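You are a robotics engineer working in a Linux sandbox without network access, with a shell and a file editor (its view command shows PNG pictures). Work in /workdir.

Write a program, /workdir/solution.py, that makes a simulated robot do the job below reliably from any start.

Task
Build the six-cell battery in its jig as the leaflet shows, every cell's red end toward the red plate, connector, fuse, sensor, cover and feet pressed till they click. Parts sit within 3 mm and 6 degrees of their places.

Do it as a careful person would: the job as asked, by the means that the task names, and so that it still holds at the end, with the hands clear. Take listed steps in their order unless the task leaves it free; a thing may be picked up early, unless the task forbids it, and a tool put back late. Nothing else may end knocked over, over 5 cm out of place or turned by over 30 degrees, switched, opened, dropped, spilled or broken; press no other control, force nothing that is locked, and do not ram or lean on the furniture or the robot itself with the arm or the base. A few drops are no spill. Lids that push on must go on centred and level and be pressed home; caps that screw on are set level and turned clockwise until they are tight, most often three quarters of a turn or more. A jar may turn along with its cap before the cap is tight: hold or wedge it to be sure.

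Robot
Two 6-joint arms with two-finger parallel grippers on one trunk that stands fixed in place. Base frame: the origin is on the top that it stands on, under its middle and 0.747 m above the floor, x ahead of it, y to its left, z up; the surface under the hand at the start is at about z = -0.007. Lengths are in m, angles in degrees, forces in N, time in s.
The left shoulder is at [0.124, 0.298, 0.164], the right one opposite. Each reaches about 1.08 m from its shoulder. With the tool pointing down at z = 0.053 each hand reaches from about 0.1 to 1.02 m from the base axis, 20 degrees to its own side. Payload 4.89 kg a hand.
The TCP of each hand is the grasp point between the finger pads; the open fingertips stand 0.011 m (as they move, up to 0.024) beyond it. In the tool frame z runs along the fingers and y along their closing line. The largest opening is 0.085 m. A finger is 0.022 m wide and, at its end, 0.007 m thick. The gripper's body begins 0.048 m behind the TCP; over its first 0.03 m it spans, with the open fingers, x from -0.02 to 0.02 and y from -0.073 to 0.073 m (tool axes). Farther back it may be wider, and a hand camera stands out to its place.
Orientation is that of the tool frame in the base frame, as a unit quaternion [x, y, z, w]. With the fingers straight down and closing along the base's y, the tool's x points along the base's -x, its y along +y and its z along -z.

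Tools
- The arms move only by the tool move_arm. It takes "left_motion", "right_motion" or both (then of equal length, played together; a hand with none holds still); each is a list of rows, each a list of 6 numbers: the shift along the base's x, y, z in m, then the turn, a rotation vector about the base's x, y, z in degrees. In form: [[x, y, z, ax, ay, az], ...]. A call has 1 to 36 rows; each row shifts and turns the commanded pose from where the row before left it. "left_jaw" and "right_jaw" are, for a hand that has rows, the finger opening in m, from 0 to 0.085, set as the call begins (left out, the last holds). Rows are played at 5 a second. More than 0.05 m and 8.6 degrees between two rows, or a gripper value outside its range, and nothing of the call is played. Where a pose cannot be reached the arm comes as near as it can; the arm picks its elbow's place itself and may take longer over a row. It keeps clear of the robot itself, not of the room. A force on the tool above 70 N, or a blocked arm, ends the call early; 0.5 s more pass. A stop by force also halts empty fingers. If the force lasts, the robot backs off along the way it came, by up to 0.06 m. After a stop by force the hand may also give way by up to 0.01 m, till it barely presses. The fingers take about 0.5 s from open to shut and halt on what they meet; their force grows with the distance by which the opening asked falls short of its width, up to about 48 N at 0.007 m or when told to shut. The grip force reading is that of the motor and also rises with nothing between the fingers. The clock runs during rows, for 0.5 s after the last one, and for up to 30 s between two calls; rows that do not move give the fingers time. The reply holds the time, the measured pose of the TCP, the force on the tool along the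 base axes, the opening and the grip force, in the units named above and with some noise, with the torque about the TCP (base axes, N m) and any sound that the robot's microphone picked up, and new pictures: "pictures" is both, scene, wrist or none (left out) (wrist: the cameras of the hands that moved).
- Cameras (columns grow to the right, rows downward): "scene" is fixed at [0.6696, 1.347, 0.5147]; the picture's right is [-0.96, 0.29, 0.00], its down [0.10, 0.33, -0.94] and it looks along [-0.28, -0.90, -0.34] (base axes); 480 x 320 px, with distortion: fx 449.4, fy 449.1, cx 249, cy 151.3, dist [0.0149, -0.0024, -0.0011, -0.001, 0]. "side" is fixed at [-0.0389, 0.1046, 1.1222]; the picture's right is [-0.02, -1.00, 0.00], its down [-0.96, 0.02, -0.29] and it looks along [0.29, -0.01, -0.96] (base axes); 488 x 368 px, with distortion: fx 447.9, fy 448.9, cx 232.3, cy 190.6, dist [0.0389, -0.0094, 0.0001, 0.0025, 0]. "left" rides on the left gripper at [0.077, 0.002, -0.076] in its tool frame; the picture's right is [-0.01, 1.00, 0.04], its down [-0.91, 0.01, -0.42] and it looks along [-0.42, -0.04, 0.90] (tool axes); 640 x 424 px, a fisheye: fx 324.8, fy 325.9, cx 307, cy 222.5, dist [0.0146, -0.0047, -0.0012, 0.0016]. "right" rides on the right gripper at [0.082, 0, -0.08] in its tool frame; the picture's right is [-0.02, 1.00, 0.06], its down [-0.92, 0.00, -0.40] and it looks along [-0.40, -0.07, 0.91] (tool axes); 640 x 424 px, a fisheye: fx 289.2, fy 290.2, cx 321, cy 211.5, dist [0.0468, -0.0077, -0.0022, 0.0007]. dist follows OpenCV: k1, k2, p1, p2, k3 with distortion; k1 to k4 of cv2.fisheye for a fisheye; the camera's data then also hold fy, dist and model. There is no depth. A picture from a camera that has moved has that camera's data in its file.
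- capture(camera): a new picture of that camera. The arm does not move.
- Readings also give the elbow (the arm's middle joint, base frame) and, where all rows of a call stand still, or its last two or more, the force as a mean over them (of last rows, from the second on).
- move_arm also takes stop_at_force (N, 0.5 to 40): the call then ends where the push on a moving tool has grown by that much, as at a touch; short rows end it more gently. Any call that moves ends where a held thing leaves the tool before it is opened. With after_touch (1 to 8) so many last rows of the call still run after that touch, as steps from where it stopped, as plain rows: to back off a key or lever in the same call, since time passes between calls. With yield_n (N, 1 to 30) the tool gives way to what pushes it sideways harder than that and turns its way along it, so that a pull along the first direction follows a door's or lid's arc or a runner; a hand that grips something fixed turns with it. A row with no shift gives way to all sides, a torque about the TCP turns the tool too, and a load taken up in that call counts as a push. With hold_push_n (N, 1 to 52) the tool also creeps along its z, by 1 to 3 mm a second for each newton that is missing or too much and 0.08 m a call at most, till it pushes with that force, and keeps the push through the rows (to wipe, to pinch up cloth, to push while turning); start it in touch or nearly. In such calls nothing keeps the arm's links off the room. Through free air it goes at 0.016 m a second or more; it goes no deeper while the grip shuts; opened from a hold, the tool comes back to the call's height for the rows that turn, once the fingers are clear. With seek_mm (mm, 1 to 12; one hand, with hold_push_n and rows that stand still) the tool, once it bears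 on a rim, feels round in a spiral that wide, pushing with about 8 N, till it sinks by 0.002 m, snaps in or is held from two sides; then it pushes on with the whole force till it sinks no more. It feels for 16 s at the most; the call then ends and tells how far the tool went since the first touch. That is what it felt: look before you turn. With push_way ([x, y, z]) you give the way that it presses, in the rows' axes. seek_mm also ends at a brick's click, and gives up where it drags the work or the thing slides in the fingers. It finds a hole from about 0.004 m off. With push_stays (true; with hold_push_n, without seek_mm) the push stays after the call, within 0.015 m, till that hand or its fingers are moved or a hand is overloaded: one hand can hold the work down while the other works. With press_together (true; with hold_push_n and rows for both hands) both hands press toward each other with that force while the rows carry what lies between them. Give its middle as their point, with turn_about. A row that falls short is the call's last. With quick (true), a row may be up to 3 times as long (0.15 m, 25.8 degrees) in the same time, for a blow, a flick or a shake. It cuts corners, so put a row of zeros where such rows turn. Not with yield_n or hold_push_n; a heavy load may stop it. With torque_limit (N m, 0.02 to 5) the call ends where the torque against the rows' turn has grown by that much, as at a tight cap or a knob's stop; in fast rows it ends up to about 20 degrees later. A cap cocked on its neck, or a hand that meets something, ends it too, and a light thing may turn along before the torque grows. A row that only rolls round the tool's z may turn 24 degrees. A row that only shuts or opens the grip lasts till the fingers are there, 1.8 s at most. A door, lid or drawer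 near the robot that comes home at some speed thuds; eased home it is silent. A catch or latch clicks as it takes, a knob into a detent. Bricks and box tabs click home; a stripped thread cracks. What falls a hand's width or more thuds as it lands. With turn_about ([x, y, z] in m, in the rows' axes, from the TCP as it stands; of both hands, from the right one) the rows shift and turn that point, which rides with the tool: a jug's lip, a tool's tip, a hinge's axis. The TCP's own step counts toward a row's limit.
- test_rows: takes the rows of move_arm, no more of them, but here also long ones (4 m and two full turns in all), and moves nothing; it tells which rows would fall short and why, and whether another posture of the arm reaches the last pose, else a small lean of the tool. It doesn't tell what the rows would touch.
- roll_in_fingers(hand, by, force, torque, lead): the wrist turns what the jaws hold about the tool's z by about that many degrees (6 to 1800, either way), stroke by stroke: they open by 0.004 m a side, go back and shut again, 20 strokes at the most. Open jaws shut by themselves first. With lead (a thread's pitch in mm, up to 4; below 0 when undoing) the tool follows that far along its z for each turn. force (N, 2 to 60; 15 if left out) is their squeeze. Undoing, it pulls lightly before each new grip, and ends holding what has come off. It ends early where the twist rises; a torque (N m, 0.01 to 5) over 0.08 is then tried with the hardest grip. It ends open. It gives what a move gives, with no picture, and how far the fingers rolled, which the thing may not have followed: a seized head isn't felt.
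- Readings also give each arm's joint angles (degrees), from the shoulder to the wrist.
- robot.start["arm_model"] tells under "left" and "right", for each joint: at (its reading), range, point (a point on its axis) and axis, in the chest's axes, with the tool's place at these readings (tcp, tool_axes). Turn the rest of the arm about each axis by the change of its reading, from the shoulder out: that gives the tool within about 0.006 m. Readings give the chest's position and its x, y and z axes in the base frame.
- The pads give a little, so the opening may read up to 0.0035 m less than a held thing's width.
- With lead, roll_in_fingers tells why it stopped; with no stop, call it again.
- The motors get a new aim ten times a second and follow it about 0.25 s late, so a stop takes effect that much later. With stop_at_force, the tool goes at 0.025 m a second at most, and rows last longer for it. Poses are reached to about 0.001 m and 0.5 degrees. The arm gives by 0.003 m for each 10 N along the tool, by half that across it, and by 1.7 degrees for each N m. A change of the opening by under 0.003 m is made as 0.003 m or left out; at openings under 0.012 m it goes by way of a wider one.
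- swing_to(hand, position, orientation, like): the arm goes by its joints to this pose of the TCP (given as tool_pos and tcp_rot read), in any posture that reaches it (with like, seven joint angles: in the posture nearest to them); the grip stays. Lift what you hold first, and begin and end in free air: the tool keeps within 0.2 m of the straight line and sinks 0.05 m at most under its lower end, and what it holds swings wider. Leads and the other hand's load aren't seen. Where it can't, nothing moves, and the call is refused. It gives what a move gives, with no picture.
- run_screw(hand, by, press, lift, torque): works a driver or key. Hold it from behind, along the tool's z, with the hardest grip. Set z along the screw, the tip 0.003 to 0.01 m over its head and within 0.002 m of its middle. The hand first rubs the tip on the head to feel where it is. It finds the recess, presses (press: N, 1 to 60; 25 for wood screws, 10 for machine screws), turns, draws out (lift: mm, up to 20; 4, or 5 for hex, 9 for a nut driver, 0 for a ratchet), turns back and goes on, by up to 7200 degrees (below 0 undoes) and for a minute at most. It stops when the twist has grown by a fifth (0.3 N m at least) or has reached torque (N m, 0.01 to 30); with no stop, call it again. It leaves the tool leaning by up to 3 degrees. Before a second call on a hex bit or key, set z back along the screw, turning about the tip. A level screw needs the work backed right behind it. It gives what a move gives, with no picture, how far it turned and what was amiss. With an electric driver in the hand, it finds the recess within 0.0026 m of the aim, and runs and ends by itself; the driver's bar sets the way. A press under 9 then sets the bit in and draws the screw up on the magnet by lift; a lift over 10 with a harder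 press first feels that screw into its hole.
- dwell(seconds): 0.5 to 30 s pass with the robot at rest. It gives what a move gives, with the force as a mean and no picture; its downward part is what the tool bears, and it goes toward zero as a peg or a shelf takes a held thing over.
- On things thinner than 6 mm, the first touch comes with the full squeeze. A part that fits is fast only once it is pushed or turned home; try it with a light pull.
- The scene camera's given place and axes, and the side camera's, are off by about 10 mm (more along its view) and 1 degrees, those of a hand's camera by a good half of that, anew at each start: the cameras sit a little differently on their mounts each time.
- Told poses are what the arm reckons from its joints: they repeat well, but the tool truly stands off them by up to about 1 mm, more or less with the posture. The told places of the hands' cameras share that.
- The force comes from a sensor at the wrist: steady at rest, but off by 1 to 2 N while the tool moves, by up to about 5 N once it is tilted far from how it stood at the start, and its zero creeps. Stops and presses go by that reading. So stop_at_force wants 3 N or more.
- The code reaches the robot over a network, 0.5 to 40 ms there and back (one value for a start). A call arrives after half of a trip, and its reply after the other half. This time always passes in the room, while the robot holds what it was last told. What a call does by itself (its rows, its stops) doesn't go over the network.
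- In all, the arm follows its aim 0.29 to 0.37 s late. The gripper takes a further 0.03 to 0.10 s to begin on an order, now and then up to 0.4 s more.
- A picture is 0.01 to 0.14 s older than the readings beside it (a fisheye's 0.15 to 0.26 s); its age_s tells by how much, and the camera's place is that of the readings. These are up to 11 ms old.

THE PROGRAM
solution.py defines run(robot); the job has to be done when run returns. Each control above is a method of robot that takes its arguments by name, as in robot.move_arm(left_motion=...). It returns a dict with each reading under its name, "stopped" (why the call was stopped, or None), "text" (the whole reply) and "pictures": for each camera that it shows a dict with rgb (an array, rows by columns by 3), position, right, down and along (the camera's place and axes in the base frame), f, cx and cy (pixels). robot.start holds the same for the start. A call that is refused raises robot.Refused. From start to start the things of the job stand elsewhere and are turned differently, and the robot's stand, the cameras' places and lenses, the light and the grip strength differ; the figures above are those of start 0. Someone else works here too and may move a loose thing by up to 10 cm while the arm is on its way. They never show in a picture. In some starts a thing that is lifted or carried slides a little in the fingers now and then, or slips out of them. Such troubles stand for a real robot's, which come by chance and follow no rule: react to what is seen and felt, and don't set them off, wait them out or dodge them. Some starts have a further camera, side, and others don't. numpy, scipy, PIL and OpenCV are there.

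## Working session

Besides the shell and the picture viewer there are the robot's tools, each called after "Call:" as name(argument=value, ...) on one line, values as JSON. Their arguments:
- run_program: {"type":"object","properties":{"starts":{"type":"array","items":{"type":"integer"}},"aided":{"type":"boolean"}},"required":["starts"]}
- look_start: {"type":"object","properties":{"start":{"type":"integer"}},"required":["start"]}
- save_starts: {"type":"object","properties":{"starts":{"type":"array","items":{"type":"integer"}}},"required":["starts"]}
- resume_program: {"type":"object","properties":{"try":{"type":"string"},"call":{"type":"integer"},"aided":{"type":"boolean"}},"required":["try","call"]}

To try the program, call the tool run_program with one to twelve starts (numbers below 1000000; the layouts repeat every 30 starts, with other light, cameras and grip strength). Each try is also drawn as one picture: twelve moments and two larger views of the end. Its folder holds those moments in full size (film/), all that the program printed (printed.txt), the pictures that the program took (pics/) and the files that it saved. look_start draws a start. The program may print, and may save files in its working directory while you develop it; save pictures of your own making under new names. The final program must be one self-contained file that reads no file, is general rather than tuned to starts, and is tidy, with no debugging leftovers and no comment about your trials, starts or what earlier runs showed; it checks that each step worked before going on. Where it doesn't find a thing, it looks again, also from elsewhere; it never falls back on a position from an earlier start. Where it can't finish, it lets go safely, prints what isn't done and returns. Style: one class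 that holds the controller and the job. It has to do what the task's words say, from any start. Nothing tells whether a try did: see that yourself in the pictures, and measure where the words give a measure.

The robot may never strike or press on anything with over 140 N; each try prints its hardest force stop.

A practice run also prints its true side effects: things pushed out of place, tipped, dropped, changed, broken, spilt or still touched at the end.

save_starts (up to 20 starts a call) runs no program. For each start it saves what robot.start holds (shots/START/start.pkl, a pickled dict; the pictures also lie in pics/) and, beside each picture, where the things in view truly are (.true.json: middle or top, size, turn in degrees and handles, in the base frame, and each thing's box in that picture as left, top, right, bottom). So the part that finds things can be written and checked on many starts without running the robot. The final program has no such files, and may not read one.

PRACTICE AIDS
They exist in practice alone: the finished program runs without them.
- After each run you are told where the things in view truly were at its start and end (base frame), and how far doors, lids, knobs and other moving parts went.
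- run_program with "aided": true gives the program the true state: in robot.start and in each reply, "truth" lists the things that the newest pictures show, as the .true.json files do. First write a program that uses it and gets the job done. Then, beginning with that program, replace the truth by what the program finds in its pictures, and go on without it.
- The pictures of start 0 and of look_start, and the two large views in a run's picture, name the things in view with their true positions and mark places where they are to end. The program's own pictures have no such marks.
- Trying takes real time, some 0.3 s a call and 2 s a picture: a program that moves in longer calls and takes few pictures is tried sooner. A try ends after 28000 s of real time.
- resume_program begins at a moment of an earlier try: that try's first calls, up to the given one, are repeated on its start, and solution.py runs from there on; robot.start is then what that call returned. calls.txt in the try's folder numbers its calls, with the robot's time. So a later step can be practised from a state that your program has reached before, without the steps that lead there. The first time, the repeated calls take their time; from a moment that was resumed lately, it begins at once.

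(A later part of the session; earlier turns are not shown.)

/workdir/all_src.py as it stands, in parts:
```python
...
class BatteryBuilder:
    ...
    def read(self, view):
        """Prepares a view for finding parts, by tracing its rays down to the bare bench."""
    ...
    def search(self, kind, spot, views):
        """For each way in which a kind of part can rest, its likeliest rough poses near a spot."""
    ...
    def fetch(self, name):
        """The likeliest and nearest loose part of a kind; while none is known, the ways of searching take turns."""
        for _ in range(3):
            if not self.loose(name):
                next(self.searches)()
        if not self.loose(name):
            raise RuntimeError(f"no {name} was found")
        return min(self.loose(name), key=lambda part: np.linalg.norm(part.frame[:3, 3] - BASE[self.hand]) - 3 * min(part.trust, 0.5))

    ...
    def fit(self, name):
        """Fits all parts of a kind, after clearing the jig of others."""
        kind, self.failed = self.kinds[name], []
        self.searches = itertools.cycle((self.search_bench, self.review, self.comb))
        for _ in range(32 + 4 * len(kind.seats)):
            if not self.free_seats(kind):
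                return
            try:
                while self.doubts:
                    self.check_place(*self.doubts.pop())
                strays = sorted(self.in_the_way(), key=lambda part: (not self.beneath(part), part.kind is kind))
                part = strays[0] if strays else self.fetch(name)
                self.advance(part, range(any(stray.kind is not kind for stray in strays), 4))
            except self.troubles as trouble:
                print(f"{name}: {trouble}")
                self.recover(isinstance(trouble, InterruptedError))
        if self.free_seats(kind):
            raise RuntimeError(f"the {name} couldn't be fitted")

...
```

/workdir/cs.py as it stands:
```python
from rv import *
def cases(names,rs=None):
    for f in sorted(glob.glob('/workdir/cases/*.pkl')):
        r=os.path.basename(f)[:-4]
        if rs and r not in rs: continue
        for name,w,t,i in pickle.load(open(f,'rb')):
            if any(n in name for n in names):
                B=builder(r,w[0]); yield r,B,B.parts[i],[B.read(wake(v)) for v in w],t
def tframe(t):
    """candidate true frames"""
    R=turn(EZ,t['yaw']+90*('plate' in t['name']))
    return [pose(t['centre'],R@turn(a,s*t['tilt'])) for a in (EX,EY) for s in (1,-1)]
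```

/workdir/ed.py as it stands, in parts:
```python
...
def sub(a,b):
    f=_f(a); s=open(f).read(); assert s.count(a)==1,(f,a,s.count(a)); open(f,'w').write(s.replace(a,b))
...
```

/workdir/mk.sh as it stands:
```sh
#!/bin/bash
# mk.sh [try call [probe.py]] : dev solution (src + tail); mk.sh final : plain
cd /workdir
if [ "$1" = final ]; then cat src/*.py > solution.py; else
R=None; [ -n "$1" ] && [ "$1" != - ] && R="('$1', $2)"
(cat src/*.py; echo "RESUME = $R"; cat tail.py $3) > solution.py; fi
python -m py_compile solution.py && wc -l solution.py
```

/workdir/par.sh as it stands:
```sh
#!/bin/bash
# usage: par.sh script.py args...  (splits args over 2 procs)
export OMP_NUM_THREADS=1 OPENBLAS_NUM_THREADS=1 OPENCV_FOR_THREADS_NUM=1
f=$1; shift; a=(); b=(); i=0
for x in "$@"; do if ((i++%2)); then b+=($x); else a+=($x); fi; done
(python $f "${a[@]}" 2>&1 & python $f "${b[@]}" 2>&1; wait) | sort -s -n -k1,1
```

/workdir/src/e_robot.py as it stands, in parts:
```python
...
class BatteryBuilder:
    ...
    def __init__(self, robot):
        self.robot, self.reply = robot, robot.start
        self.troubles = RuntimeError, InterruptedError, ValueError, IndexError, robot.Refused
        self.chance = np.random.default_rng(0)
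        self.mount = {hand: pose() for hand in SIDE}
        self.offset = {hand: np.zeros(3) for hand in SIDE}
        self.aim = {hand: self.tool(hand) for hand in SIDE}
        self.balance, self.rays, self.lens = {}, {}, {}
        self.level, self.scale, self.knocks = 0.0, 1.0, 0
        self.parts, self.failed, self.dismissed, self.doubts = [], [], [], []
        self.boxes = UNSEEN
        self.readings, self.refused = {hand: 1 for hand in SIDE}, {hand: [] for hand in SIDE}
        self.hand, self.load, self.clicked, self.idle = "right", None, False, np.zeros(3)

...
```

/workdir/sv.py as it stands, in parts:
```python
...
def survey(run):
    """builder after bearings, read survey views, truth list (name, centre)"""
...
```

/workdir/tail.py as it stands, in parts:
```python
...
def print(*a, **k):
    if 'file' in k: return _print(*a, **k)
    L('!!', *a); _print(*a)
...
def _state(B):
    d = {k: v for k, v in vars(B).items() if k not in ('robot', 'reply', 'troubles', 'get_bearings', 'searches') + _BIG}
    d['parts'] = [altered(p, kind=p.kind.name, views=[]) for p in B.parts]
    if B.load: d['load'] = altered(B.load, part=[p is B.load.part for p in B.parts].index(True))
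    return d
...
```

```bash
cd /workdir && cat ed.py | head -30; python - <<'E'
from ed import *
sub("                next(self.searches)()\n", "                self.searches += 1\n                (self.comb, self.search_bench, self.review)[self.searches % 3]()\n")
sub("""        kind, self.failed = self.kinds[name], []
        self.searches = itertools.cycle((self.search_bench, self.review, self.comb))
""", """        kind, self.failed, self.searches = self.kinds[name], [], 0
""")
sub("self.level, self.scale, self.knocks = 0.0, 1.0, 0", "self.level, self.scale, self.knocks, self.searches = 0.0, 1.0, 0, 0")
E
sed -i "s/'get_bearings', 'searches')/'get_bearings')/" tail.py; grep -n searches src/* tail.py | cut -c1-170; sed -n 60,280p src/e_robot.py
```

```text
import glob
def _f(a):
    c=[f for f in sorted(glob.glob('/workdir/src/*.py'))+['/workdir/tail.py'] if a in open(f).read()]; assert len(c)==1,(a,c); return c[0]
def sub(a,b):
    f=_f(a); s=open(f).read(); assert s.count(a)==1,(f,a,s.count(a)); open(f,'w').write(s.replace(a,b))
def put(new,old=None):
    """replace the function/method with the name of new's first def (or old) by new"""
    import re
    new=new.strip('\n')+'\n'; m=re.search(r'^( *)def (\w+)\(',new,re.M); ind=m.group(1); head='\n'+ind+'def '+(old or m.group(2))+'('
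    c=[f for f in sorted(glob.glob('/workdir/src/*.py')) if head in open(f).read()]; assert len(c)==1,(head,c)
    s=open(c[0]).read(); i=s.index(head)+1; L=s[i:].split('\n'); k=1
    while k<len(L) and (not L[k].strip() or L[k].startswith(ind+' ')): k+=1
    while not L[k-1].strip(): k-=1
    open(c[0],'w').write(s[:i]+new+'\n'.join(L[k:]))
src/e_robot.py:30:        self.level, self.scale, self.knocks, self.searches = 0.0, 1.0, 0, 0
src/g_find.py:175:                self.searches += 1
src/g_find.py:176:                (self.comb, self.search_bench, self.review)[self.searches % 3]()
src/i_job.py:335:        kind, self.failed, self.searches = self.kinds[name], [], 0
        return not short

    def move(self, hand, targets=(), jaw=None, rest=0, pictures="none", **options):
        """Moves a hand straight through poses; tells whether a touch that was asked for, or a click, ended the move."""
        if not self.passable(hand, targets):
            raise RuntimeError(f"the {hand} arm can't go that way")
        rows, poses = rows_through(self.aim[hand], targets)
        rows += [[0.0] * 6] * rest
        if jaw is not None:
            options[hand + "_jaw"] = float(np.clip(jaw, 0, WIDEST))
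        for first in range(-36 * ((len(rows) + 35) // 36), 0, 36):
            motion = {hand + "_motion": rows[first:first + 36 or None]}
            self.reply = self.robot.move_arm(**motion, **options, pictures=pictures if first == -36 else "none")
            click = any(sound in str(self.reply.get("heard")) for sound in ("click", "snap"))
            self.clicked |= click
            if self.reply["stopped"] or "out of reach" in self.reply["text"]:
                self.aim[hand], self.readings[hand] = self.tool(hand), 0
                if (click or "stop_at_force" in options) and self.reply["stopped"] and (not self.load or self.holds(self.load)):
                    return True
                knock = re.search("passed its limit|blocked", str(self.reply["stopped"]))
                raise (InterruptedError if knock else RuntimeError)(f"the {hand} arm stopped short: {self.reply['stopped']}")
        self.aim[hand] = poses[-1]
        return False

    def gaps(self, hand, tools, other, opening=WIDEST, load=None, low=False):
        """For each tool pose, the gaps left to each box, to the robot and to the bench; low poses may near the bench."""
        links, bulk = arm_state(hand, tools, opening)[1][:, 3:], LINK_BULK[3:]
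        gaps = [robot_clearance(hand, tools, other, opening) - 0.004]
        if self.refused[hand]:
            own, others, crowded = map(np.array, zip(*self.refused[hand]))
            apart = np.maximum(posture_gap(hand, tools, own), 0.5 * crowded * posture_gap(OTHER[hand], other, others))
            gaps.append((apart.min(1) - 3) * MM)
        if load:
            half = load.part.kind.model.half
            cargo = placed(np.reshape(tools, (-1, 4, 4)) @ load.held, CORNERS * half).reshape(-1, 2, 4, 3).swapaxes(1, 2)
            links, bulk = np.hstack([links, cargo]), np.r_[bulk, [0] * 4]
            bodies = np.hstack([POST, arm_state(hand, self.aim[hand])[1][:, :1], arm_state(OTHER[hand], other)[1]])
            gaps.append(link_gaps(cargo, bulk[-4:], bodies, np.r_[POST_BULK, LINK_BULK[0], LINK_BULK]).min((1, 2)))
        points = np.linspace(links[:, :, 0], links[:, :, 1], 7)
        heights = points[..., 2] - bulk - self.level
        gaps.append(heights[..., :4].min((0, 2)) - 0.03 if low else heights.min((0, 2)) - TRAVEL_HEIGHT)
        return np.array([(box_gap(points, *box) - np.maximum(bulk, 0.008)).min((0, 2)) for box in self.boxes] + gaps)

    def room(self, hand, tools, other, opening=WIDEST, **details):
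        return self.gaps(hand, tools, other, opening, **details).min(0)

    def best_room(self, hand, tools, **details):
        """The room at each tool pose once the other arm has made way."""
        room = np.full(len(tools), -1.0)
        for park in self.parks(OTHER[hand]):
            tight = room < 0.01
            if tight.any():
                room[tight] = np.maximum(room[tight], self.room(hand, tools[tight], park, **details))
        return room

    def parks(self, hand):
        """The raised poses in which an arm can wait."""
        parks = tool_poses(hand, PARK_JOINTS)
        return parks[self.room(hand, parks, tool_poses(OTHER[hand], PARK_JOINTS)[1]) > 0.01]

    def route(self, hand, goal, other, **details):
        """A free path for one arm while the other stands at a pose, or None."""
        start = self.aim[hand]
        first, last = self.gaps(hand, [start, goal], other, **details).T - MM
        berth = np.clip(last, 0, BERTH * (np.arange(len(last)) < len(self.boxes)))
        apart = min(ARMS_APART, *arm_gap(hand, [start, goal], other)) - 0.004
        top = max(start[2, 3], goal[2, 3])

        def free(tools):
            least = np.minimum(first, berth * (attempt < 60))
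            return (self.gaps(hand, tools, other, **details).T >= least).all() and arm_gap(hand, tools, other).min() > apart

        for attempt in range(120):
            if attempt % 60 < 5:
                stops = [shifted(end, (top - end[2, 3] + 0.008 * (attempt % 60 - 1) ** 2) * EZ) for end in (start, goal) if attempt % 60]
            else:
                ends = arm_state(hand, [start, goal])[0]
                lure = ends[::-1] if attempt % 3 == 0 else EASY_JOINTS + ends * [1, 0, 0, 0, 0, 1]
                lure = lure + self.chance.normal(0, min(attempt / 2, 20), (2, 6))
                stops = tool_poses(hand, ends + self.chance.uniform(0, 1, (2, 6)) * (lure - ends))
                stops[:, 2, 3] = np.minimum(stops[:, 2, 3], top + (0.0006 if details.get("load") else 0.004) * attempt)
            stops = [start, *stops, goal]
            if free(stops):
                path = np.concatenate([arc(hand, a, b) for a, b in zip(stops, stops[1:]) if b is goal or not np.allclose(a, b)])
                if free(path) and free(between(np.concatenate([[start], path]))):
                    return path
        return None

    def clear_way(self, hand, goal, opening):
        """A path to a pose, once the other arm has been parked out of its way; or None."""
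        other, busy = OTHER[hand], self.load and self.load.hand != hand
        details = {"opening": opening, "load": None if busy else self.load}
        parks = [] if busy else list(self.parks(other))
        parks.insert(0 if hand == self.hand else len(parks), self.aim[other])
        parks.sort(key=lambda park: -min(ARMS_APART, *arm_gap(hand, [goal, shifted(goal, -0.05 * EZ)], park)))
        for park, _ in itertools.product(parks, range(2)):
            stays = posture_gap(other, park, self.aim[other]) < 0.5
            if self.room(hand, goal, park, **details)[0] < 0:
                continue
            away = [] if stays else self.route(other, park, self.aim[hand])
            path = None if away is None else self.route(hand, goal, park, **details)
            if path is not None and self.passable(other, away):
                self.move(other, away)
                if self.passable(hand, path):
                    return path
        return None

    def go(self, hand, goal, jaw=None, **options):
        """Takes a hand through free air to a pose; if it is in the other arm's way, it first draws back."""
        opening = self.opening(hand) if jaw is None else jaw
        path = self.clear_way(hand, goal, opening)
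        if path is None and self.best_room(hand, goal[None], opening=opening)[0] > 0:
            low = tool_poses(hand, EASY_JOINTS + arm_state(hand, goal)[0] * [0.2, 0, 0, 0, 0, 1])[0]
            low[2, 3] = self.level + 0.12
            back = self.clear_way(hand, low if self.load else self.parks(hand)[0], opening)
            if back is not None:
                self.move(hand, back)
                path = self.clear_way(hand, goal, opening)
        if path is None:
            raise RuntimeError(f"there is no free way for the {hand} arm")
        self.hand = hand
        self.move(hand, path, jaw, **options)

    def lower(self, goal, before=0.004, beyond=0.0, force=TOUCH_FORCE):
        """Feels down to a pose, slowly at the end; returns how far above it the hand touched, or None."""
        hand, self.idle = self.hand, self.force()
        heights = np.r_[np.arange(min(before, (self.aim[hand] - goal)[2, 3]), -beyond, -1.2 * MM), -beyond]
        if not self.move(hand, shifted(goal, heights[:, None] * EZ), stop_at_force=force, rest=2):
            return None
        touch = (self.tool(hand) - goal)[2, 3]
        self.aim[hand], self.readings[hand] = shifted(goal, touch * EZ), 1
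        return touch

    def bear_down(self, goal, limit, floor):
        """From a touch, pushes straight down over a pose till a click, a force or a height above it; returns the height reached."""
        hand = self.hand
        for count in range(30):
            miss, force = step_between(self.tool(hand), goal), self.force() - self.idle
            if self.clicked or force[2] > limit or -miss[2] * MM < floor:
                break
            rocking = (-1) ** count * (force[2] > 45) * goal[:3, 1]
            step = np.r_[np.clip(0.6 * miss[:2] + 0.1 * force[:2], -0.8, 0.8), -2.4 if force[2] < 20 else -1.6, 0.6 * miss[3:] + rocking]
            self.move(hand, nudged(self.aim[hand], np.outer((1 / 3, 2 / 3, 1), step)))
        self.move(hand, [self.tool(hand)])
        return -miss[2] * MM

    def rise(self, height, **options):
        self.move(self.hand, [shifted(self.aim[self.hand], height * EZ)], **options)

    def draw_up(self):
        """Raises both hands straight up, above the leaflet."""
        for hand in SIDE:
            with contextlib.suppress(RuntimeError):
                self.move(hand, [shifted(self.aim[hand], max(BLIND_HEIGHT - self.aim[hand][2, 3], MM) * EZ)])

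    def hovering(self, tools, hanging=0.0):
        """The poses raised, and drawn back if they lean, till fingers and what hangs that far below them can travel."""
        lowest = tools[..., 2, 3] + 0.024 * tools[..., 2, 2] - 0.011 * np.abs(tools[..., 2, 0]) - 0.045 * np.abs(tools[..., 2, 1])
        rise = np.maximum(self.level + TRAVEL_HEIGHT + 0.01 + hanging - lowest, 0.025)
        return shifted(tools, rise[..., None] * EZ - tools[..., :3, 2] * (0.04, 0.04, 0))

    # ------------------------------------------------------------ looking

    def picture(self, goal=None, hand=None, jaw=None):
        """A view from a hand, at a pose that it first goes to or where it stands."""
        hand = hand or self.hand
        if goal is None:
            self.move(hand, rest=2, pictures="wrist")
        else:
            self.go(hand, goal, jaw, rest=2, pictures="wrist")
        self.readings[hand] = min(self.readings[hand] + 1, 6)
        self.aim[hand] = nudged(self.aim[hand], step_between(self.aim[hand], self.tool(hand)) / self.readings[hand])
        shot = self.reply["pictures"][hand]
        axes = Rotation.from_matrix(np.stack([shot["right"], shot["down"], shot["along"]], 1)).as_matrix()
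        told = pose(shot["position"] + self.offset[hand], axes)
        view = Record(hand=hand, told=told, image=np.uint8(shot["rgb"]), focal=np.array([shot["f"], shot["fy"]]),
                      centre=np.array([shot["cx"], shot["cy"]]), distortion=shot["dist"], opening=self.opening(hand),
                      tool=told @ inverse(self.lens[hand]) if hand in self.lens else self.tool(hand), other=self.tool(OTHER[hand]))
        return frame_view(view, self.mount[hand])

    def look(self, spot, side=None, slant=28, distance=0.17, hands=tuple(SIDE)):
        """A view of a spot, from about that slant and distance and, where it can be, from that side."""
        options = []
        for hand, farther in itertools.product(hands, (0, 0.04, 0.1)):
            axes = np.array([turn(EZ, way) @ turn(EY, lean) @ turn(EX, roll) @ DOWN
                             for way in range(0, 360, 20) for lean in (-20, -8, 0, 12, 24) for roll in (-18, 0, 18)])
            tools = pose(spot - axes @ placed(self.lens[hand], (distance + farther) * unit(np.array([0, -0.12, 1]))), axes)
            eyes = (tools @ self.lens[hand])[:, :3, 3]
            rays, (joints, links) = unit(eyes - spot), arm_state(hand, tools)
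            screens = np.hstack([links[:, :3], np.broadcast_to(POST, links[:, :3].shape)])
            gap = (segment_gap(eyes[:, None], spot + 0.02 * rays[:, None], screens[:, :, 0], screens[:, :, 1]) - np.r_[LINK_BULK[:3], POST_BULK]).min(1)
            gap = np.minimum(gap, box_gap(np.linspace(eyes, spot + 0.03 * rays, 8), *self.boxes[0]).min(0) + 0.02)
            berth = self.gaps(hand, tools, self.aim[OTHER[hand]])[:len(self.boxes)].min(0)
            cost = (np.abs(joints - arm_state(hand, self.aim[hand])[0]).max(1) / 150 + 1.2 * (hand != self.hand) + 25 * farther
                    + np.abs(np.degrees(np.arccos(rays[:, 2])) - slant) / 12 + np.abs(tools[:, 2, 1]) + 200 * np.maximum(0.02 - gap, 0))
            cost += 50 * np.maximum(BERTH + 0.01 - berth, 0)
            if side is not None:
                cost += np.abs(wrapped(heading(rays) - side)) / 25
            free = self.best_room(hand, tools) > 0.006
            options += zip(cost[free], itertools.repeat(hand), tools[free])
        for _, hand, goal in sorted(options, key=lambda option: option[0])[:40:8]:
            with contextlib.suppress(RuntimeError):
                return self.picture(goal, hand, WIDEST)
        raise RuntimeError("no hand can look there")

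    def sweep(self, hand, stops, shift):
        """Views from an arm that swings round its base."""
        views = []
        for pan, reach in stops:
            way = SIDE[hand] * (pan + shift)
            for nearer in (0, 0.04, 0.08):
                place = BASE[hand] * [1, 1, 0] + turn(EZ, way) @ EX * (reach - nearer) + 0.26 * EZ
                with contextlib.suppress(RuntimeError):
                    views.append(self.picture(pose(place, turn(EZ, way + SIDE[hand] * 90) @ turn(EY, 15) @ DOWN), hand, WIDEST))
                    break
        return views

    def survey(self, shift, stops=SURVEY):
        """Views of the whole bench, from a sweep of each arm."""
        first = min(SIDE, key=lambda hand: SIDE[hand] * self.aim[hand][1, 3])
        return self.sweep(first, stops, shift) + self.sweep(OTHER[first], stops, shift)
```

```bash
cd /workdir && while [ ! -f /tmp/bash_jobs.1000/73de95c927b8/rc ]; do sleep 5; done; tail -n +23 /tmp/stock.txt | grep -v "FALSE \[\] MISS \[\] low \[\]" | cut -c1-200; wc -l /tmp/stock.txt; cat t_ex.py
```

```text
015_start44 FALSE [('foot', array([466., -35.]), 0.6), ('foot', array([399.,  37.]), 0.7)] MISS [] low []
016_start36 FALSE [] MISS ['board'] low []
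016_start48 FALSE [] MISS ['foot'] low [('minus', 0.29)]
017_start55 FALSE [] MISS ['foot'] low [('foot', 0.4)]
019_start59 FALSE [('foot', array([435.,  32.]), 0.8), ('foot', array([436., -37.]), 0.69)] MISS [] low [('board', 0.33)]
019_start52 FALSE [('link plate', array([469., 306.]), 0.34)] MISS ['minus plate'] low []
41 /tmp/stock.txt
"""t_ex.py half names... ; prints cases where examine is off"""
from cs import *
half=int(sys.argv[1]); names=os.environ.get('N','').split(',')
rs=[os.path.basename(f)[:-4] for f in sorted(glob.glob('cases/%s*.pkl'%os.environ.get('R','')))][half::2]; res={}; n=0; t0=time.time(); sh={}
for r,B,p,w,t in cases(names,rs):
    it=iter(w[:3] if len(w)>2 else [w[0],altered(w[0],clear=0*w[0].clear),w[1]]); B.look=lambda *a:next(it); B.read=lambda v:v; B.find_again=lambda *a:0; n+=1; name=p.kind.name
    if p.seat is not None: continue
    try: B.examine(p)
    except RuntimeError as e: print(r,w[0].n,name,'LOST',t and t['tilt']); continue
    res[r,w[0].n]=p.frame
    if w[0].n==179: continue
    if t:
        d=(p.frame[:3,3]-t['centre'])*1000; tilt=np.degrees(np.arccos(np.clip(p.frame[2,2],-1,1))); yaw=wrapped(heading(p.frame[:3,0])-t['yaw']-90*('plate' in name))
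        bad=np.linalg.norm(d)>2.2 or name!='cell' and abs(tilt-t['tilt'])>7 or name!='foot' and abs(p.frame[2,0])<.7 and min(abs(yaw),999 if name in('cell','shell','cover') else 180-abs(yaw))>6
        if bad: print(r,w[0].n,name,'d',d.round(1),'tilt %.0f true %d yaw %.0f'%(tilt,t['tilt'],yaw),'up',p.frame[2,:3].round(1))
pickle.dump(res,open('cases/res%d.bin'%half,'wb')); print(999,n,'cases %.0fs'%(time.time()-t0))
```

```bash
cd /workdir && python - <<'E'
from sv import *
B,W,T=survey('019_start52')
for t in T:
    if 'plate' in t['name']: print(t['name'],t['centre'],t['tilt'])
E
grep stock runs/019_start52*/log.txt | head -3 | cut -c1-600; N=plate,conn,fuse,sensor R=02 ./par.sh t_ex.py 0 1
```

```text
75 71s stock cover [452 181] 1.12; shell [487 394] 0.83; cell [229 -337] 1.11; cell [379 -418] 1.05; cell [284 -447] 1.05; cell [53 -177] 1.00; cell [266 -254] 0.95; cell [339 -232] 0.91; plus [174 296] 0.60; fuse [438 -105] 1.07; senso [388 -350] 1.04; link [330 311] 0.55; board [483 -321] 0.52; conne [344 -343] 0.65; foot [133 28] 0.80; foot [456 24] 0.76; link [311 491] 0.47 MISSING ['minus plate']
81 106s stock cover [453 181] 1.16; cell [53 -176] 0.83; cell [265 -254] 0.83; cell [338 -232] 0.74; plus [177 296] 0.87; fuse [438 -105] 0.98; minus [609 252] 0.99; foot [456 23] 0.74; foot [134 29] 0.63; link [518 -235] 0.55 MISSING ['shell', 'link plate', 'board', 'connector', 'sensor', 'cell']
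116 182s stock minus [504 182] 0.64 MISSING ['shell']
020_start60 259 link plate d [-0.9  1.  -3.4] tilt 21 true 0 yaw -0 up [0.  0.4 0.9]
020_start64 266 link plate LOST None
020_start64 284 link plate d [-0.8  0.  -0.5] tilt 90 true 90 yaw -99 up [0. 1. 0.]
020_start64 407 plus plate d [-0.9 -0.2 -2.1] tilt 0 true 0 yaw 180 up [ 0. -0.  1.]
021_start67 284 plus plate d [-0.8 -0.3 -2.2] tilt 10 true 10 yaw 1 up [ 0.2 -0.   1. ]
021_start73 213 link plate d [ 0.5  0.1 -0.5] tilt 95 true 94 yaw -112 up [ 0.2  1.  -0.1]
021_start73 245 link plate LOST None
021_start73 301 link plate d [ 0.3 -0.  -0.5] tilt 90 true 90 yaw -168 up [ 0.  1. -0.]
023_start104 293 link plate LOST None
023_start104 498 link plate d [ 0.  -2.9  1.1] tilt 90 true 90 yaw -2 up [-0.  1. -0.]
023_start104 603 link plate LOST None
023_start104 627 link plate LOST None
023_start104 645 link plate LOST None
023_start104 663 link plate LOST None
023_start104 716 link plate LOST None
023_start104 743 link plate LOST None
023_start79 228 link plate d [ 0.1  0.6 -0.6] tilt 97 true 95 yaw -115 up [ 0.2  1.  -0.1]
023_start79 326 link plate d [-0.4  0.2  0.5] tilt 86 true 90 yaw -97 up [0.  1.  0.1]
023_start77 482 connector LOST None
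024_start78 267 link plate d [-1.2  0.4  0. ] tilt 97 true 95 yaw 114 up [-0.2  1.  -0.1]
024_start103 278 link plate d [0.2 0.5 0.6] tilt 92 true 94 yaw -112 up [ 0.2  1.  -0. ]
024_start119 201 minus plate LOST None
024_start119 248 minus plate LOST None
024_start119 292 minus plate LOST None
024_start119 311 minus plate LOST None
024_start119 356 minus plate LOST None
024_start119 420 minus plate LOST None
024_start119 448 minus plate LOST None
024_start119 474 minus plate LOST None
024_start119 561 minus plate LOST None
024_start119 579 minus plate LOST None
024_start119 600 minus plate LOST None
024_start119 618 minus plate LOST None
024_start119 681 minus plate LOST None
024_start119 705 minus plate LOST None
024_start119 723 minus plate LOST None
024_start119 741 minus plate LOST None
024_start119 783 minus plate LOST None
024_start119 804 minus plate LOST None
024_start119 822 minus plate LOST None
024_start119 888 minus plate LOST None
999 163 cases 361s
999 149 cases 400s
Traceback (most recent call last):
  File "<stdin>", line 4, in <module>
TypeError: tuple indices must be integers or slices, not str
```

```bash
cd /workdir && cp -r src old/src_027 && ./mk.sh; du -sh runs; df -h /workdir | tail -1; cat rep.sh
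```

```text
2227 solution.py
8.5G	runs
/dev/vda        252G   12G   70G  15% /
#!/bin/bash
# rep.sh RUN : short report of each start of a run
cd /workdir; for d in runs/$1_*; do python - $d <<'P'
import sys,re
t=open(sys.argv[1]+'/log.txt').read(); f=re.search('FINAL (.*)',t); bad=[]
for e in (f.group(1).split('; ') if f else []):
    v=[float(x) for x in re.search(r'\[(.*?)\]',e).group(1).split()]; y=re.search(r' y(-?\d+) t(\d+)',e); yaw,tilt=(int(y.group(1)),int(y.group(2))) if y else (0,0); n=e[:4]
    if max(map(abs,v))>2 or (n!='foot' and min(abs(yaw),999 if n in('cell','cove') else 180-abs(yaw))>4) or (n!='cell' and tilt>4): bad.append(e if max(map(abs,v))<30 else n)
print(sys.argv[1][5:],t.strip().split('\n')[-1],'snaps',t.count("'snap'"),'seeks',t.count('eek_mm'),'picks',t.count(' plan '),'BAD:' if bad else 'ok','; '.join(bad[:5]))
P
done
```

Call:
run_program(starts=[119,81,83,84,85,86,87], aided=true)

```text
start 119: the program ran to its end; ended at 1669 s after 1344 calls; force stops 0; side effects: none; picture: runs/027_start119/film.png
truly, at the start (base frame, m): battery shell middle [0.322, 0.374, 0.01], turned -98.0 degrees; minus plate middle [0.229, 0.246, 0.009], turned -126.0 degrees; link plate middle [0.402, 0.407, 0.009], turned -178.0 degrees; link plate middle [0.337, 0.159, 0.003], turned 16.0 degrees; plus plate middle [0.562, 0.365, 0.003], turned -45.0 degrees; battery cell middle [0.376, 0.038, 0.004], turned -7.0 degrees; battery cell middle [0.159, 0.049, 0.004], turned -175.0 degrees; battery cell middle [0.185, -0.289, 0.01], turned 121.0 degrees; battery cell middle [0.4, -0.159, 0.01], turned 96.0 degrees; battery cell middle [0.08, -0.097, 0.004], turned -130.0 degrees; battery cell middle [0.402, -0.288, 0.004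], turned 77.0 degrees; protection board middle [0.036, -0.274, 0.004], turned 31.0 degrees; battery connector middle [0.122, -0.057, -0.001], turned 90.0 degrees; thermal fuse middle [0.292, -0.23, 0.005], turned -173.0 degrees; heat sensor middle [0.259, -0.208, 0.005], turned 83.0 degrees; battery cover middle [0.488, 0.229, 0.005], turned -8.0 degrees
truly, at the end (base frame, m): battery shell middle [0.256, 0.049, 0.015], turned -96.0 degrees; minus plate middle [0.263, 0.159, 0.017], turned 84.0 degrees; link plate middle [0.247, 0.013, 0.017], turned 84.0 degrees; link plate middle [0.255, 0.086, 0.017], turned -96.0 degrees; plus plate middle [0.239, -0.06, 0.017], turned -96.0 degrees; battery cell middle [0.262, 0.048, 0.017], turned -96.0 degrees; battery cell middle [0.271, 0.121, 0.017], turned -96.0 degrees; battery cell middle [0.247, 0.123, 0.017], turned -96.0 degrees; battery cell middle [0.239, 0.05, 0.017], turned -96.0 degrees; battery cell middle [0.254, -0.025, 0.017], turned -96.0 degrees; battery cell middle [0.231, -0.022, 0.017], turned -96.0 degrees; protection board middle [0.284, 0.092, 0.017], turned -97.0 degrees; battery connector middle [0.276, 0.028, 0.019], turned -96.0 degrees; thermal fuse middle [0.273, -0.003, 0.017], turned -96.0 degrees; heat sensor middle [0.271, -0.025, 0.017], turned 84.0 degrees; battery cover middle [0.256, 0.049, 0.024], turned -96.0 degrees
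cover: there is no free way for the left arm
The battery is built.

start 81: the program ran to its end; ended at 1426 s after 1112 calls; force stops 0; side effects: none; picture: runs/027_start81/film.png
truly, at the start (base frame, m): battery shell middle [0.357, 0.258, 0.009], turned -88.0 degrees; minus plate middle [0.241, 0.067, 0.002], turned 142.0 degrees; link plate middle [0.174, 0.337, 0.002], turned -91.0 degrees; link plate middle [0.209, -0.091, 0.002], turned -17.0 degrees; plus plate middle [0.199, 0.377, 0.002], turned -141.0 degrees; battery cell middle [0.183, -0.471, 0.008], turned -1.0 degrees; battery cell middle [0.267, -0.585, 0.002], turned 137.0 degrees; battery cell middle [0.285, -0.359, 0.008], turned -79.0 degrees; battery cell middle [0.366, -0.527, 0.006], turned -91.0 degrees; battery cell middle [0.431, -0.285, 0.008], turned -23.0 degrees; battery cell middle [0.503, -0.356, 0.002], turned -48.0 degrees; protection board middle [0.452, 0.041, 0.002], turned 145.0 degrees; battery connector middle [0.132, -0.171, -0.003], turned 55.0 degrees; thermal fuse middle [0.569, -0.325, -0.003], turned -1.0 degrees; heat sensor middle [0.246, -0.377, 0.003], turned -1.0 degrees; battery cover middle [0.489, 0.314, 0.005], turned -104.0 degrees
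truly, at the end (base frame, m): battery shell middle [0.309, -0.053, 0.012], turned -95.0 degrees; minus plate middle [0.312, 0.049, 0.014], turned -95.0 degrees; link plate middle [0.306, -0.019, 0.014], turned -95.0 degrees; link plate middle [0.301, -0.086, 0.014], turned 85.0 degrees; plus plate middle [0.295, -0.154, 0.014], turned 85.0 degrees; battery cell middle [0.288, -0.119, 0.014], turned -95.0 degrees; battery cell middle [0.309, -0.121, 0.015], turned -95.0 degrees; battery cell middle [0.314, -0.054, 0.015], turned -95.0 degrees; battery cell middle [0.299, 0.016, 0.014], turned -95.0 degrees; battery cell middle [0.32, 0.014, 0.015], turned -95.0 degrees; battery cell middle [0.294, -0.052, 0.015], turned -95.0 degrees; protection board middle [0.333, -0.013, 0.014], turned 85.0 degrees; battery connector middle [0.328, -0.072, 0.017], turned -95.0 degrees; battery cover middle [0.309, -0.053, 0.02], turned -95.0 degrees; rubber foot middle [0.337, 0.034, 0.028], turned 118.0 degrees; rubber foot middle [0.322, -0.143, 0.028], turned 132.0 degrees
foot: the foot has moved
The battery is built.

start 83: the program ran to its end; ended at 1447 s after 1186 calls; force stops 0; side effects: none; picture: runs/027_start83/film.png
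truly, at the start (base frame, m): battery shell middle [0.402, 0.347, 0.013], turned -58.0 degrees; minus plate middle [0.456, 0.049, 0.006], turned 119.0 degrees; link plate middle [0.367, 0.539, 0.006], turned 123.0 degrees; link plate middle [0.169, 0.365, 0.006], turned 2.0 degrees; plus plate middle [0.579, 0.306, 0.006], turned -151.0 degrees; battery cell middle [0.357, -0.138, 0.013], turned 87.0 degrees; battery cell middle [0.326, -0.433, 0.007], turned -104.0 degrees; battery cell middle [0.172, -0.097, 0.007], turned -98.0 degrees; battery cell middle [0.477, -0.468, 0.007], turned -149.0 degrees; battery cell middle [0.55, -0.241, 0.007], turned -108.0 degrees; battery cell middle [0.431, -0.049, 0.007], turned -151.0 degrees; protection board middle [0.428, -0.214, 0.012], turned -85.0 degrees; battery connector middle [0.24, -0.262, 0.007], turned 158.0 degrees; thermal fuse middle [0.243, -0.418, 0.001], turned -150.0 degrees; heat sensor middle [0.149, 0.02, 0.001], turned -23.0 degrees; battery cover middle [0.245, 0.207, 0.008], turned -92.0 degrees
truly, at the end (base frame, m): battery shell middle [0.327, 0.058, 0.017], turned -91.0 degrees; minus plate middle [0.324, 0.164, 0.019], turned -91.0 degrees; link plate middle [0.321, 0.022, 0.019], turned 88.0 degrees; plus plate middle [0.32, -0.048, 0.019], turned -91.0 degrees; battery cell middle [0.331, -0.014, 0.019], turned -91.0 degrees; battery cell middle [0.332, 0.057, 0.019], turned -91.0 degrees; battery cell middle [0.334, 0.128, 0.02], turned -91.0 degrees; battery cell middle [0.312, 0.128, 0.019], turned -91.0 degrees; battery cell middle [0.311, 0.058, 0.019], turned -91.0 degrees; battery cell middle [0.31, -0.013, 0.02], turned -91.0 degrees; protection board middle [0.35, 0.101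, 0.019], turned 88.0 degrees; battery connector middle [0.348, 0.039, 0.021], turned -91.0 degrees; thermal fuse middle [0.348, 0.009, 0.02], turned -91.0 degrees; heat sensor middle [0.347, -0.013, 0.019], turned -91.0 degrees; battery cover middle [0.327, 0.058, 0.026], turned -91.0 degrees; rubber foot middle [0.351, 0.15, 0.033], turned -148.0 degrees
cell: a finger landed on something beside the cell
cell: the right arm stopped short: stopped in row 15 (right hand): the held thing left the tool; the commanded pose is now the measured one
The battery is built.

start 84: the program ran to its end; ended at 1737 s after 1398 calls; force stops 0; side effects: none; picture: runs/027_start84/film.png
truly, at the start (base frame, m): battery shell middle [0.339, 0.244, 0.009], turned -82.0 degrees; minus plate middle [0.174, -0.154, 0.002], turned 30.0 degrees; link plate middle [0.092, 0.283, -0.004], turned 166.0 degrees; link plate middle [0.175, 0.156, 0.008], turned 48.0 degrees; plus plate middle [-0.003, 0.142, 0.002], turned -107.0 degrees; battery cell middle [0.24, -0.259, 0.003], turned -12.0 degrees; battery cell middle [0.367, -0.031, 0.003], turned 158.0 degrees; battery cell middle [0.237, -0.374, 0.009], turned -94.0 degrees; battery cell middle [0.4, -0.178, 0.003], turned 9.0 degrees; battery cell middle [0.338, -0.243, 0.003], turned 175.0 degrees; battery cell middle [0.373, -0.618, 0.003], turned 85.0 degrees; protection board middle [0.56, -0.387, 0.003], turned 180.0 degrees; battery connector middle [0.294, -0.333, 0.005], turned 39.0 degrees; thermal fuse middle [0.367, -0.538, 0.004], turned -158.0 degrees; heat sensor middle [0.213, -0.457, -0.002], turned -6.0 degrees; battery cover middle [0.238, 0.213, 0.006], turned 108.0 degrees
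truly, at the end (base frame, m): battery shell middle [0.278, -0.094, 0.013], turned -79.0 degrees; minus plate middle [0.253, 0.009, 0.015], turned 101.0 degrees; link plate middle [0.267, -0.061, 0.015], turned 100.0 degrees; link plate middle [0.28, -0.13, 0.015], turned 101.0 degrees; plus plate middle [0.293, -0.2, 0.015], turned -79.0 degrees; battery cell middle [0.248, -0.028, 0.015], turned -79.0 degrees; battery cell middle [0.27, -0.025, 0.016], turned -79.0 degrees; battery cell middle [0.297, -0.163, 0.016], turned -79.0 degrees; battery cell middle [0.284, -0.094, 0.016], turned -79.0 degrees; battery cell middle [0.263, -0.098, 0.015], turned -79.0 degrees; battery cell middle [0.276, -0.168, 0.015], turned -79.0 degrees; protection board middle [0.291, -0.048, 0.015], turned 101.0 degrees; battery connector middle [0.303, -0.108, 0.017], turned -79.0 degrees; thermal fuse middle [0.308, -0.137, 0.016], turned -79.0 degrees; battery cover middle [0.278, -0.094, 0.022], turned -79.0 degrees; rubber foot middle [0.317, -0.181, 0.029], turned 139.0 degrees
link plate: the right arm stopped short: stopped in row 2 (right hand): the held thing left the tool; the commanded pose is now the measured one
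link plate: the left arm stopped short: stopped in row 14 (left hand): the held thing left the tool; the commanded pose is now the measured one
sensor: the right arm can't go that way
cover: the cover wasn't where it had been seen
cover: the left arm stopped short: stopped in row 10 (left hand): the held thing left the tool; the commanded pose is now the measured one
The battery is built.

start 85: the program ran to its end; ended at 1296 s after 1103 calls; force stops 0; side effects: none; picture: runs/027_start85/film.png
truly, at the start (base frame, m): battery shell middle [0.519, 0.235, 0.008], turned -127.0 degrees; minus plate middle [0.124, 0.181, 0.003], turned 77.0 degrees; link plate middle [0.24, 0.411, 0.003], turned 53.0 degrees; link plate middle [0.2, 0.026, 0.003], turned 55.0 degrees; plus plate middle [0.127, 0.246, 0.003], turned 98.0 degrees; battery cell middle [0.372, -0.272, 0.012], turned -102.0 degrees; battery cell middle [0.635, -0.351, 0.003], turned 108.0 degrees; battery cell middle [0.259, -0.404, 0.01], turned 30.0 degrees; battery cell middle [0.417, -0.11, 0.003], turned -79.0 degrees; battery cell middle [0.352, -0.492, 0.01], turned -175.0 degrees; battery cell middle [0.488, -0.551, 0.01], turned 47.0 degrees; protection board middle [0.3, -0.565, 0.01], turned 24.0 degrees; battery connector middle [0.237, -0.185, -0.002], turned 137.0 degrees; thermal fuse middle [0.391, -0.337, 0.004], turned -128.0 degrees; heat sensor middle [0.227, -0.307, -0.002], turned 110.0 degrees; battery cover middle [0.312, 0.207, 0.008], turned -80.0 degrees
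truly, at the end (base frame, m): battery shell middle [0.334, -0.103, 0.014], turned -87.0 degrees; minus plate middle [0.322, 0.008, 0.016], turned 93.0 degrees; plus plate middle [0.335, -0.216, 0.016], turned 94.0 degrees; battery cell middle [0.345, -0.177, 0.017], turned -87.0 degrees; battery cell middle [0.321, -0.179, 0.017], turned -87.0 degrees; battery cell middle [0.335, -0.029, 0.017], turned -87.0 degrees; battery cell middle [0.317, -0.105, 0.017], turned -87.0 degrees; battery cell middle [0.339, -0.104, 0.017], turned -87.0 degrees; battery cell middle [0.313, -0.03, 0.017], turned -87.0 degrees; battery connector middle [0.358, -0.121, 0.019], turned -87.0 degrees; thermal fuse middle [0.36, -0.152, 0.018], turned 94.0 degrees; battery cover middle [0.334, -0.103, 0.024], turned -87.0 degrees; rubber foot middle [0.362, -0.199, 0.031], turned -90.0 degrees; rubber foot middle [0.351, -0.005, 0.031], turned -8.0 degrees; leaflet middle [0.643, -0.079, 0.125], turned -83.0 degrees
cell: the right arm stopped short: stopped in row 6 (right hand): the held thing left the tool; the commanded pose is now the measured one
cover: the right arm stopped short: stopped in row 1 (right hand): the held thing left the tool; the commanded pose is now the measured one
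The battery is built.

start 86: the program ran to its end; ended at 1639 s after 1347 calls; force stops 0; side effects: none; picture: runs/027_start86/film.png
truly, at the start (base frame, m): battery shell middle [0.512, 0.34, 0.014], turned -88.0 degrees; minus plate middle [0.431, 0.054, 0.007], turned 177.0 degrees; link plate middle [0.263, 0.18, 0.012], turned -103.0 degrees; link plate middle [0.448, -0.016, 0.007], turned 71.0 degrees; plus plate middle [0.325, 0.393, 0.013], turned 97.0 degrees; battery cell middle [0.153, -0.095, 0.008], turned -179.0 degrees; battery cell middle [0.083, -0.193, 0.008], turned 9.0 degrees; battery cell middle [0.287, -0.543, 0.008], turned 152.0 degrees; battery cell middle [0.46, -0.14, 0.008], turned 108.0 degrees; battery cell middle [0.327, -0.267, 0.013], turned -114.0 degrees; battery cell middle [0.219, -0.444, 0.013], turned -111.0 degrees; protection board middle [0.187, -0.329, 0.002], turned 91.0 degrees; battery connector middle [0.317, -0.354, 0.008], turned 93.0 degrees; thermal fuse middle [0.53, -0.349, 0.003], turned 10.0 degrees; heat sensor middle [0.451, -0.541, 0.003], turned 153.0 degrees; battery cover middle [0.418, 0.262, 0.011], turned 90.0 degrees
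truly, at the end (base frame, m): battery shell middle [0.333, -0.03, 0.017], turned -98.0 degrees; minus plate middle [0.342, 0.069, 0.019], turned -98.0 degrees; link plate middle [0.323, -0.062, 0.019], turned 82.0 degrees; link plate middle [0.332, 0.004, 0.019], turned -98.0 degrees; plus plate middle [0.314, -0.128, 0.019], turned 82.0 degrees; battery cell middle [0.318, -0.028, 0.02], turned -98.0 degrees; battery cell middle [0.337, -0.031, 0.02], turned -98.0 degrees; battery cell middle [0.328, -0.097, 0.02], turned -98.0 degrees; battery cell middle [0.308, -0.093, 0.02], turned -98.0 degrees; battery cell middle [0.327, 0.038, 0.02], turned -98.0 degrees; battery cell middle [0.348, 0.035, 0.02], turned -98.0 degrees; protection board middle [0.359, 0.008, 0.02], turned 82.0 degrees; battery connector middle [0.351, -0.049, 0.021], turned -98.0 degrees; thermal fuse middle [0.347, -0.077, 0.02], turned -98.0 degrees; heat sensor middle [0.344, -0.097, 0.019], turned -98.0 degrees; battery cover middle [0.333, -0.03, 0.026], turned -98.0 degrees
minus plate: the minus plate wasn't where it had been seen
minus plate: the minus plate wasn't where it had been seen
board: the fingers didn't close on the board
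board: the fingers didn't close on the board
board: the left arm stopped short: stopped in row 3 (left hand): the held thing left the tool; the commanded pose is now the measured one
board: there is no free way for the right arm
The battery is built.

start 87: the program ran to its end; ended at 1360 s after 1135 calls; force stops 0; side effects: none; picture: runs/027_start87/film.png
truly, at the start (base frame, m): battery shell middle [0.478, 0.208, 0.006], turned -104.0 degrees; minus plate middle [0.219, 0.285, -0.001], turned -169.0 degrees; link plate middle [0.234, 0.449, -0.001], turned -15.0 degrees; link plate middle [0.292, 0.276, 0.005], turned 139.0 degrees; plus plate middle [0.388, 0.483, 0.003], turned -10.0 degrees; battery cell middle [0.108, -0.016, 0.0], turned -92.0 degrees; battery cell middle [0.412, 0.092, 0.0], turned 124.0 degrees; battery cell middle [0.285, -0.406, 0.006], turned 174.0 degrees; battery cell middle [0.148, -0.281, 0.006], turned 83.0 degrees; battery cell middle [0.358, -0.059, 0.0], turned 74.0 degrees; battery cell middle [0.406, -0.428, 0.004], turned 4.0 degrees; protection board middle [0.431, -0.278, 0.005], turned 158.0 degrees; battery connector middle [0.177, -0.006, -0.006], turned -109.0 degrees; thermal fuse middle [0.19, -0.379, 0.001], turned 27.0 degrees; heat sensor middle [0.166, -0.1, -0.006], turned 155.0 degrees; battery cover middle [0.376, 0.329, 0.003], turned 75.0 degrees
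truly, at the end (base frame, m): battery shell middle [0.302, 0.024, 0.011], turned -101.0 degrees; minus plate middle [0.317, 0.134, 0.013], turned 79.0 degrees; link plate middle [0.289, -0.012, 0.013], turned -101.0 degrees; link plate middle [0.303, 0.061, 0.013], turned 80.0 degrees; plus plate middle [0.276, -0.085, 0.013], turned -101.0 degrees; battery cell middle [0.321, 0.095, 0.013], turned -101.0 degrees; battery cell middle [0.308, 0.022, 0.013], turned -101.0 degrees; battery cell middle [0.285, 0.026, 0.013], turned -101.0 degrees; battery cell middle [0.298, 0.099, 0.013], turned -101.0 degrees; battery cell middle [0.293, -0.051, 0.013], turned -101.0 degrees; battery cell middle [0.271, -0.047, 0.013], turned -101.0 degrees; protection board middle [0.333, 0.064, 0.013], turned 79.0 degrees; battery connector middle [0.321, 0.001, 0.016], turned -101.0 degrees; thermal fuse middle [0.315, -0.03, 0.013], turned -101.0 degrees; heat sensor middle [0.311, -0.052, 0.013], turned 79.0 degrees; battery cover middle [0.302, 0.024, 0.02], turned -101.0 degrees
link plate: there is no free way for the right arm
connector: the fingers didn't close on the connector
connector: the connector wasn't where it had been seen
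The battery is built.
```

```bash
cd /workdir; ./rep.sh 027; grep leaflet runs/027*/log.txt | cut -c1-120; ./mk.sh final
```

```text
027_start119 1343 1668s done wall 1732 cpu 288 snaps 6 seeks 0 picks 22 ok 
027_start81 1111 1425s done wall 1409 cpu 194 snaps 6 seeks 0 picks 24 BAD: foot [-0.6 -0.2 2.2] y-147 t0; foot [0 0.2 2.2] y-133 t0
027_start83 1185 1446s done wall 1522 cpu 210 snaps 6 seeks 0 picks 24 ok 
027_start84 1397 1736s done wall 1755 cpu 256 snaps 6 seeks 0 picks 28 ok 
027_start85 1102 1296s done wall 1370 cpu 204 snaps 6 seeks 0 picks 23 BAD: fuse [0 0.8 2.2] y-179 t1
027_start86 1346 1638s done wall 1667 cpu 238 snaps 6 seeks 0 picks 25 ok 
027_start87 1134 1359s done wall 1454 cpu 206 snaps 6 seeks 0 picks 24 ok 
runs/027_start119/log.txt:88 110s leaflet [70.5 220.7] -1.4 1.056
runs/027_start119/log.txt:1343 1668s leaflet [70.9 220.3] -1.4 1.056
runs/027_start81/log.txt:95 108s leaflet [-5.6 205.3] -4.1 0.955
runs/027_start81/log.txt:1111 1425s leaflet [-5.5 204.9] -4.1 0.956
runs/027_start83/log.txt:85 105s leaflet [11.5 190.4] 2.1 1.000
runs/027_start83/log.txt:1185 1446s leaflet [12 189.7] 2.1 0.997
runs/027_start84/log.txt:95 109s leaflet [87.6 238.9] -1.6 0.966
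runs/027_start84/log.txt:1397 1736s leaflet [88 237.6] -1.7 0.966
runs/027_start85/log.txt:92 108s leaflet [1.5 215.5] 3.8 1.024
runs/027_start85/log.txt:1102 1296s leaflet [1.1 215.4] 3.6 1.023
runs/027_start86/log.txt:88 102s leaflet [17.9 200] 3.8 0.959
runs/027_start86/log.txt:1346 1638s leaflet [18.1 199.5] 3.8 0.957
runs/027_start87/log.txt:86 107s leaflet [-42.8 226.2] -1.4 1.002
runs/027_start87/log.txt:1134 1359s leaflet [-42.6 225.8] -1.4 1.001
2119 solution.py
```

```bash
cd /workdir && python - <<'E'
import glob,re,numpy as np,collections
D=collections.defaultdict(list)
for f in glob.glob('runs/02[0-7]_*/log.txt'):
    t=open(f).read(); m=re.search('FINAL (.*)',t)
    if not m or 'battery is built' not in t: continue
    for e in m.group(1).split('; '):
        v=[float(x) for x in re.search(r'\[(.*?)\]',e).group(1).split()]
        if max(map(abs,v))<30: D[e[:4]].append(v[:3])
for k,v in D.items(): v=np.array(v); print(k,len(v),'mean',v.mean(0).round(1),'sd',v.std(0).round(1),'max',np.abs(v).max(0))
E
```

```text
shel 29 mean [ 0.3 -0.1  0.1] sd [0.5 0.5 0.3] max [1.4 1.4 0.7]
minu 29 mean [0.2 0.4 0.5] sd [0.3 0.7 0.2] max [0.6 1.4 1.4]
link 57 mean [0.1 0.2 0.5] sd [0.5 0.5 0.2] max [1.2 1.3 1.4]
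plus 29 mean [0.  0.2 0.5] sd [0.6 0.4 0.2] max [1.5 1.1 1.4]
boar 29 mean [-0.3  0.3  0.4] sd [0.5 0.4 0.5] max [1.5 1.1 1.1]
conn 29 mean [0.1 0.3 0.9] sd [0.4 0.5 0.5] max [0.7 1.1 1.8]
fuse 28 mean [0.1 0.1 0.9] sd [0.4 0.5 0.6] max [0.9 1.2 2.2]
cell 174 mean [0.2 0.1 0.2] sd [0.6 0.6 0.5] max [1.6 1.9 0.8]
cove 29 mean [0.  0.  1.1] sd [0.  0.  0.4] max [0.  0.  1.8]
foot 28 mean [ 0.1 -0.1  3.8] sd [0.5 0.8 4.9] max [ 1.1  2.4 17.5]
sens 24 mean [0.1 0.1 0.5] sd [0.5 0.5 0.5] max [1.3 1.2 1.3]
```

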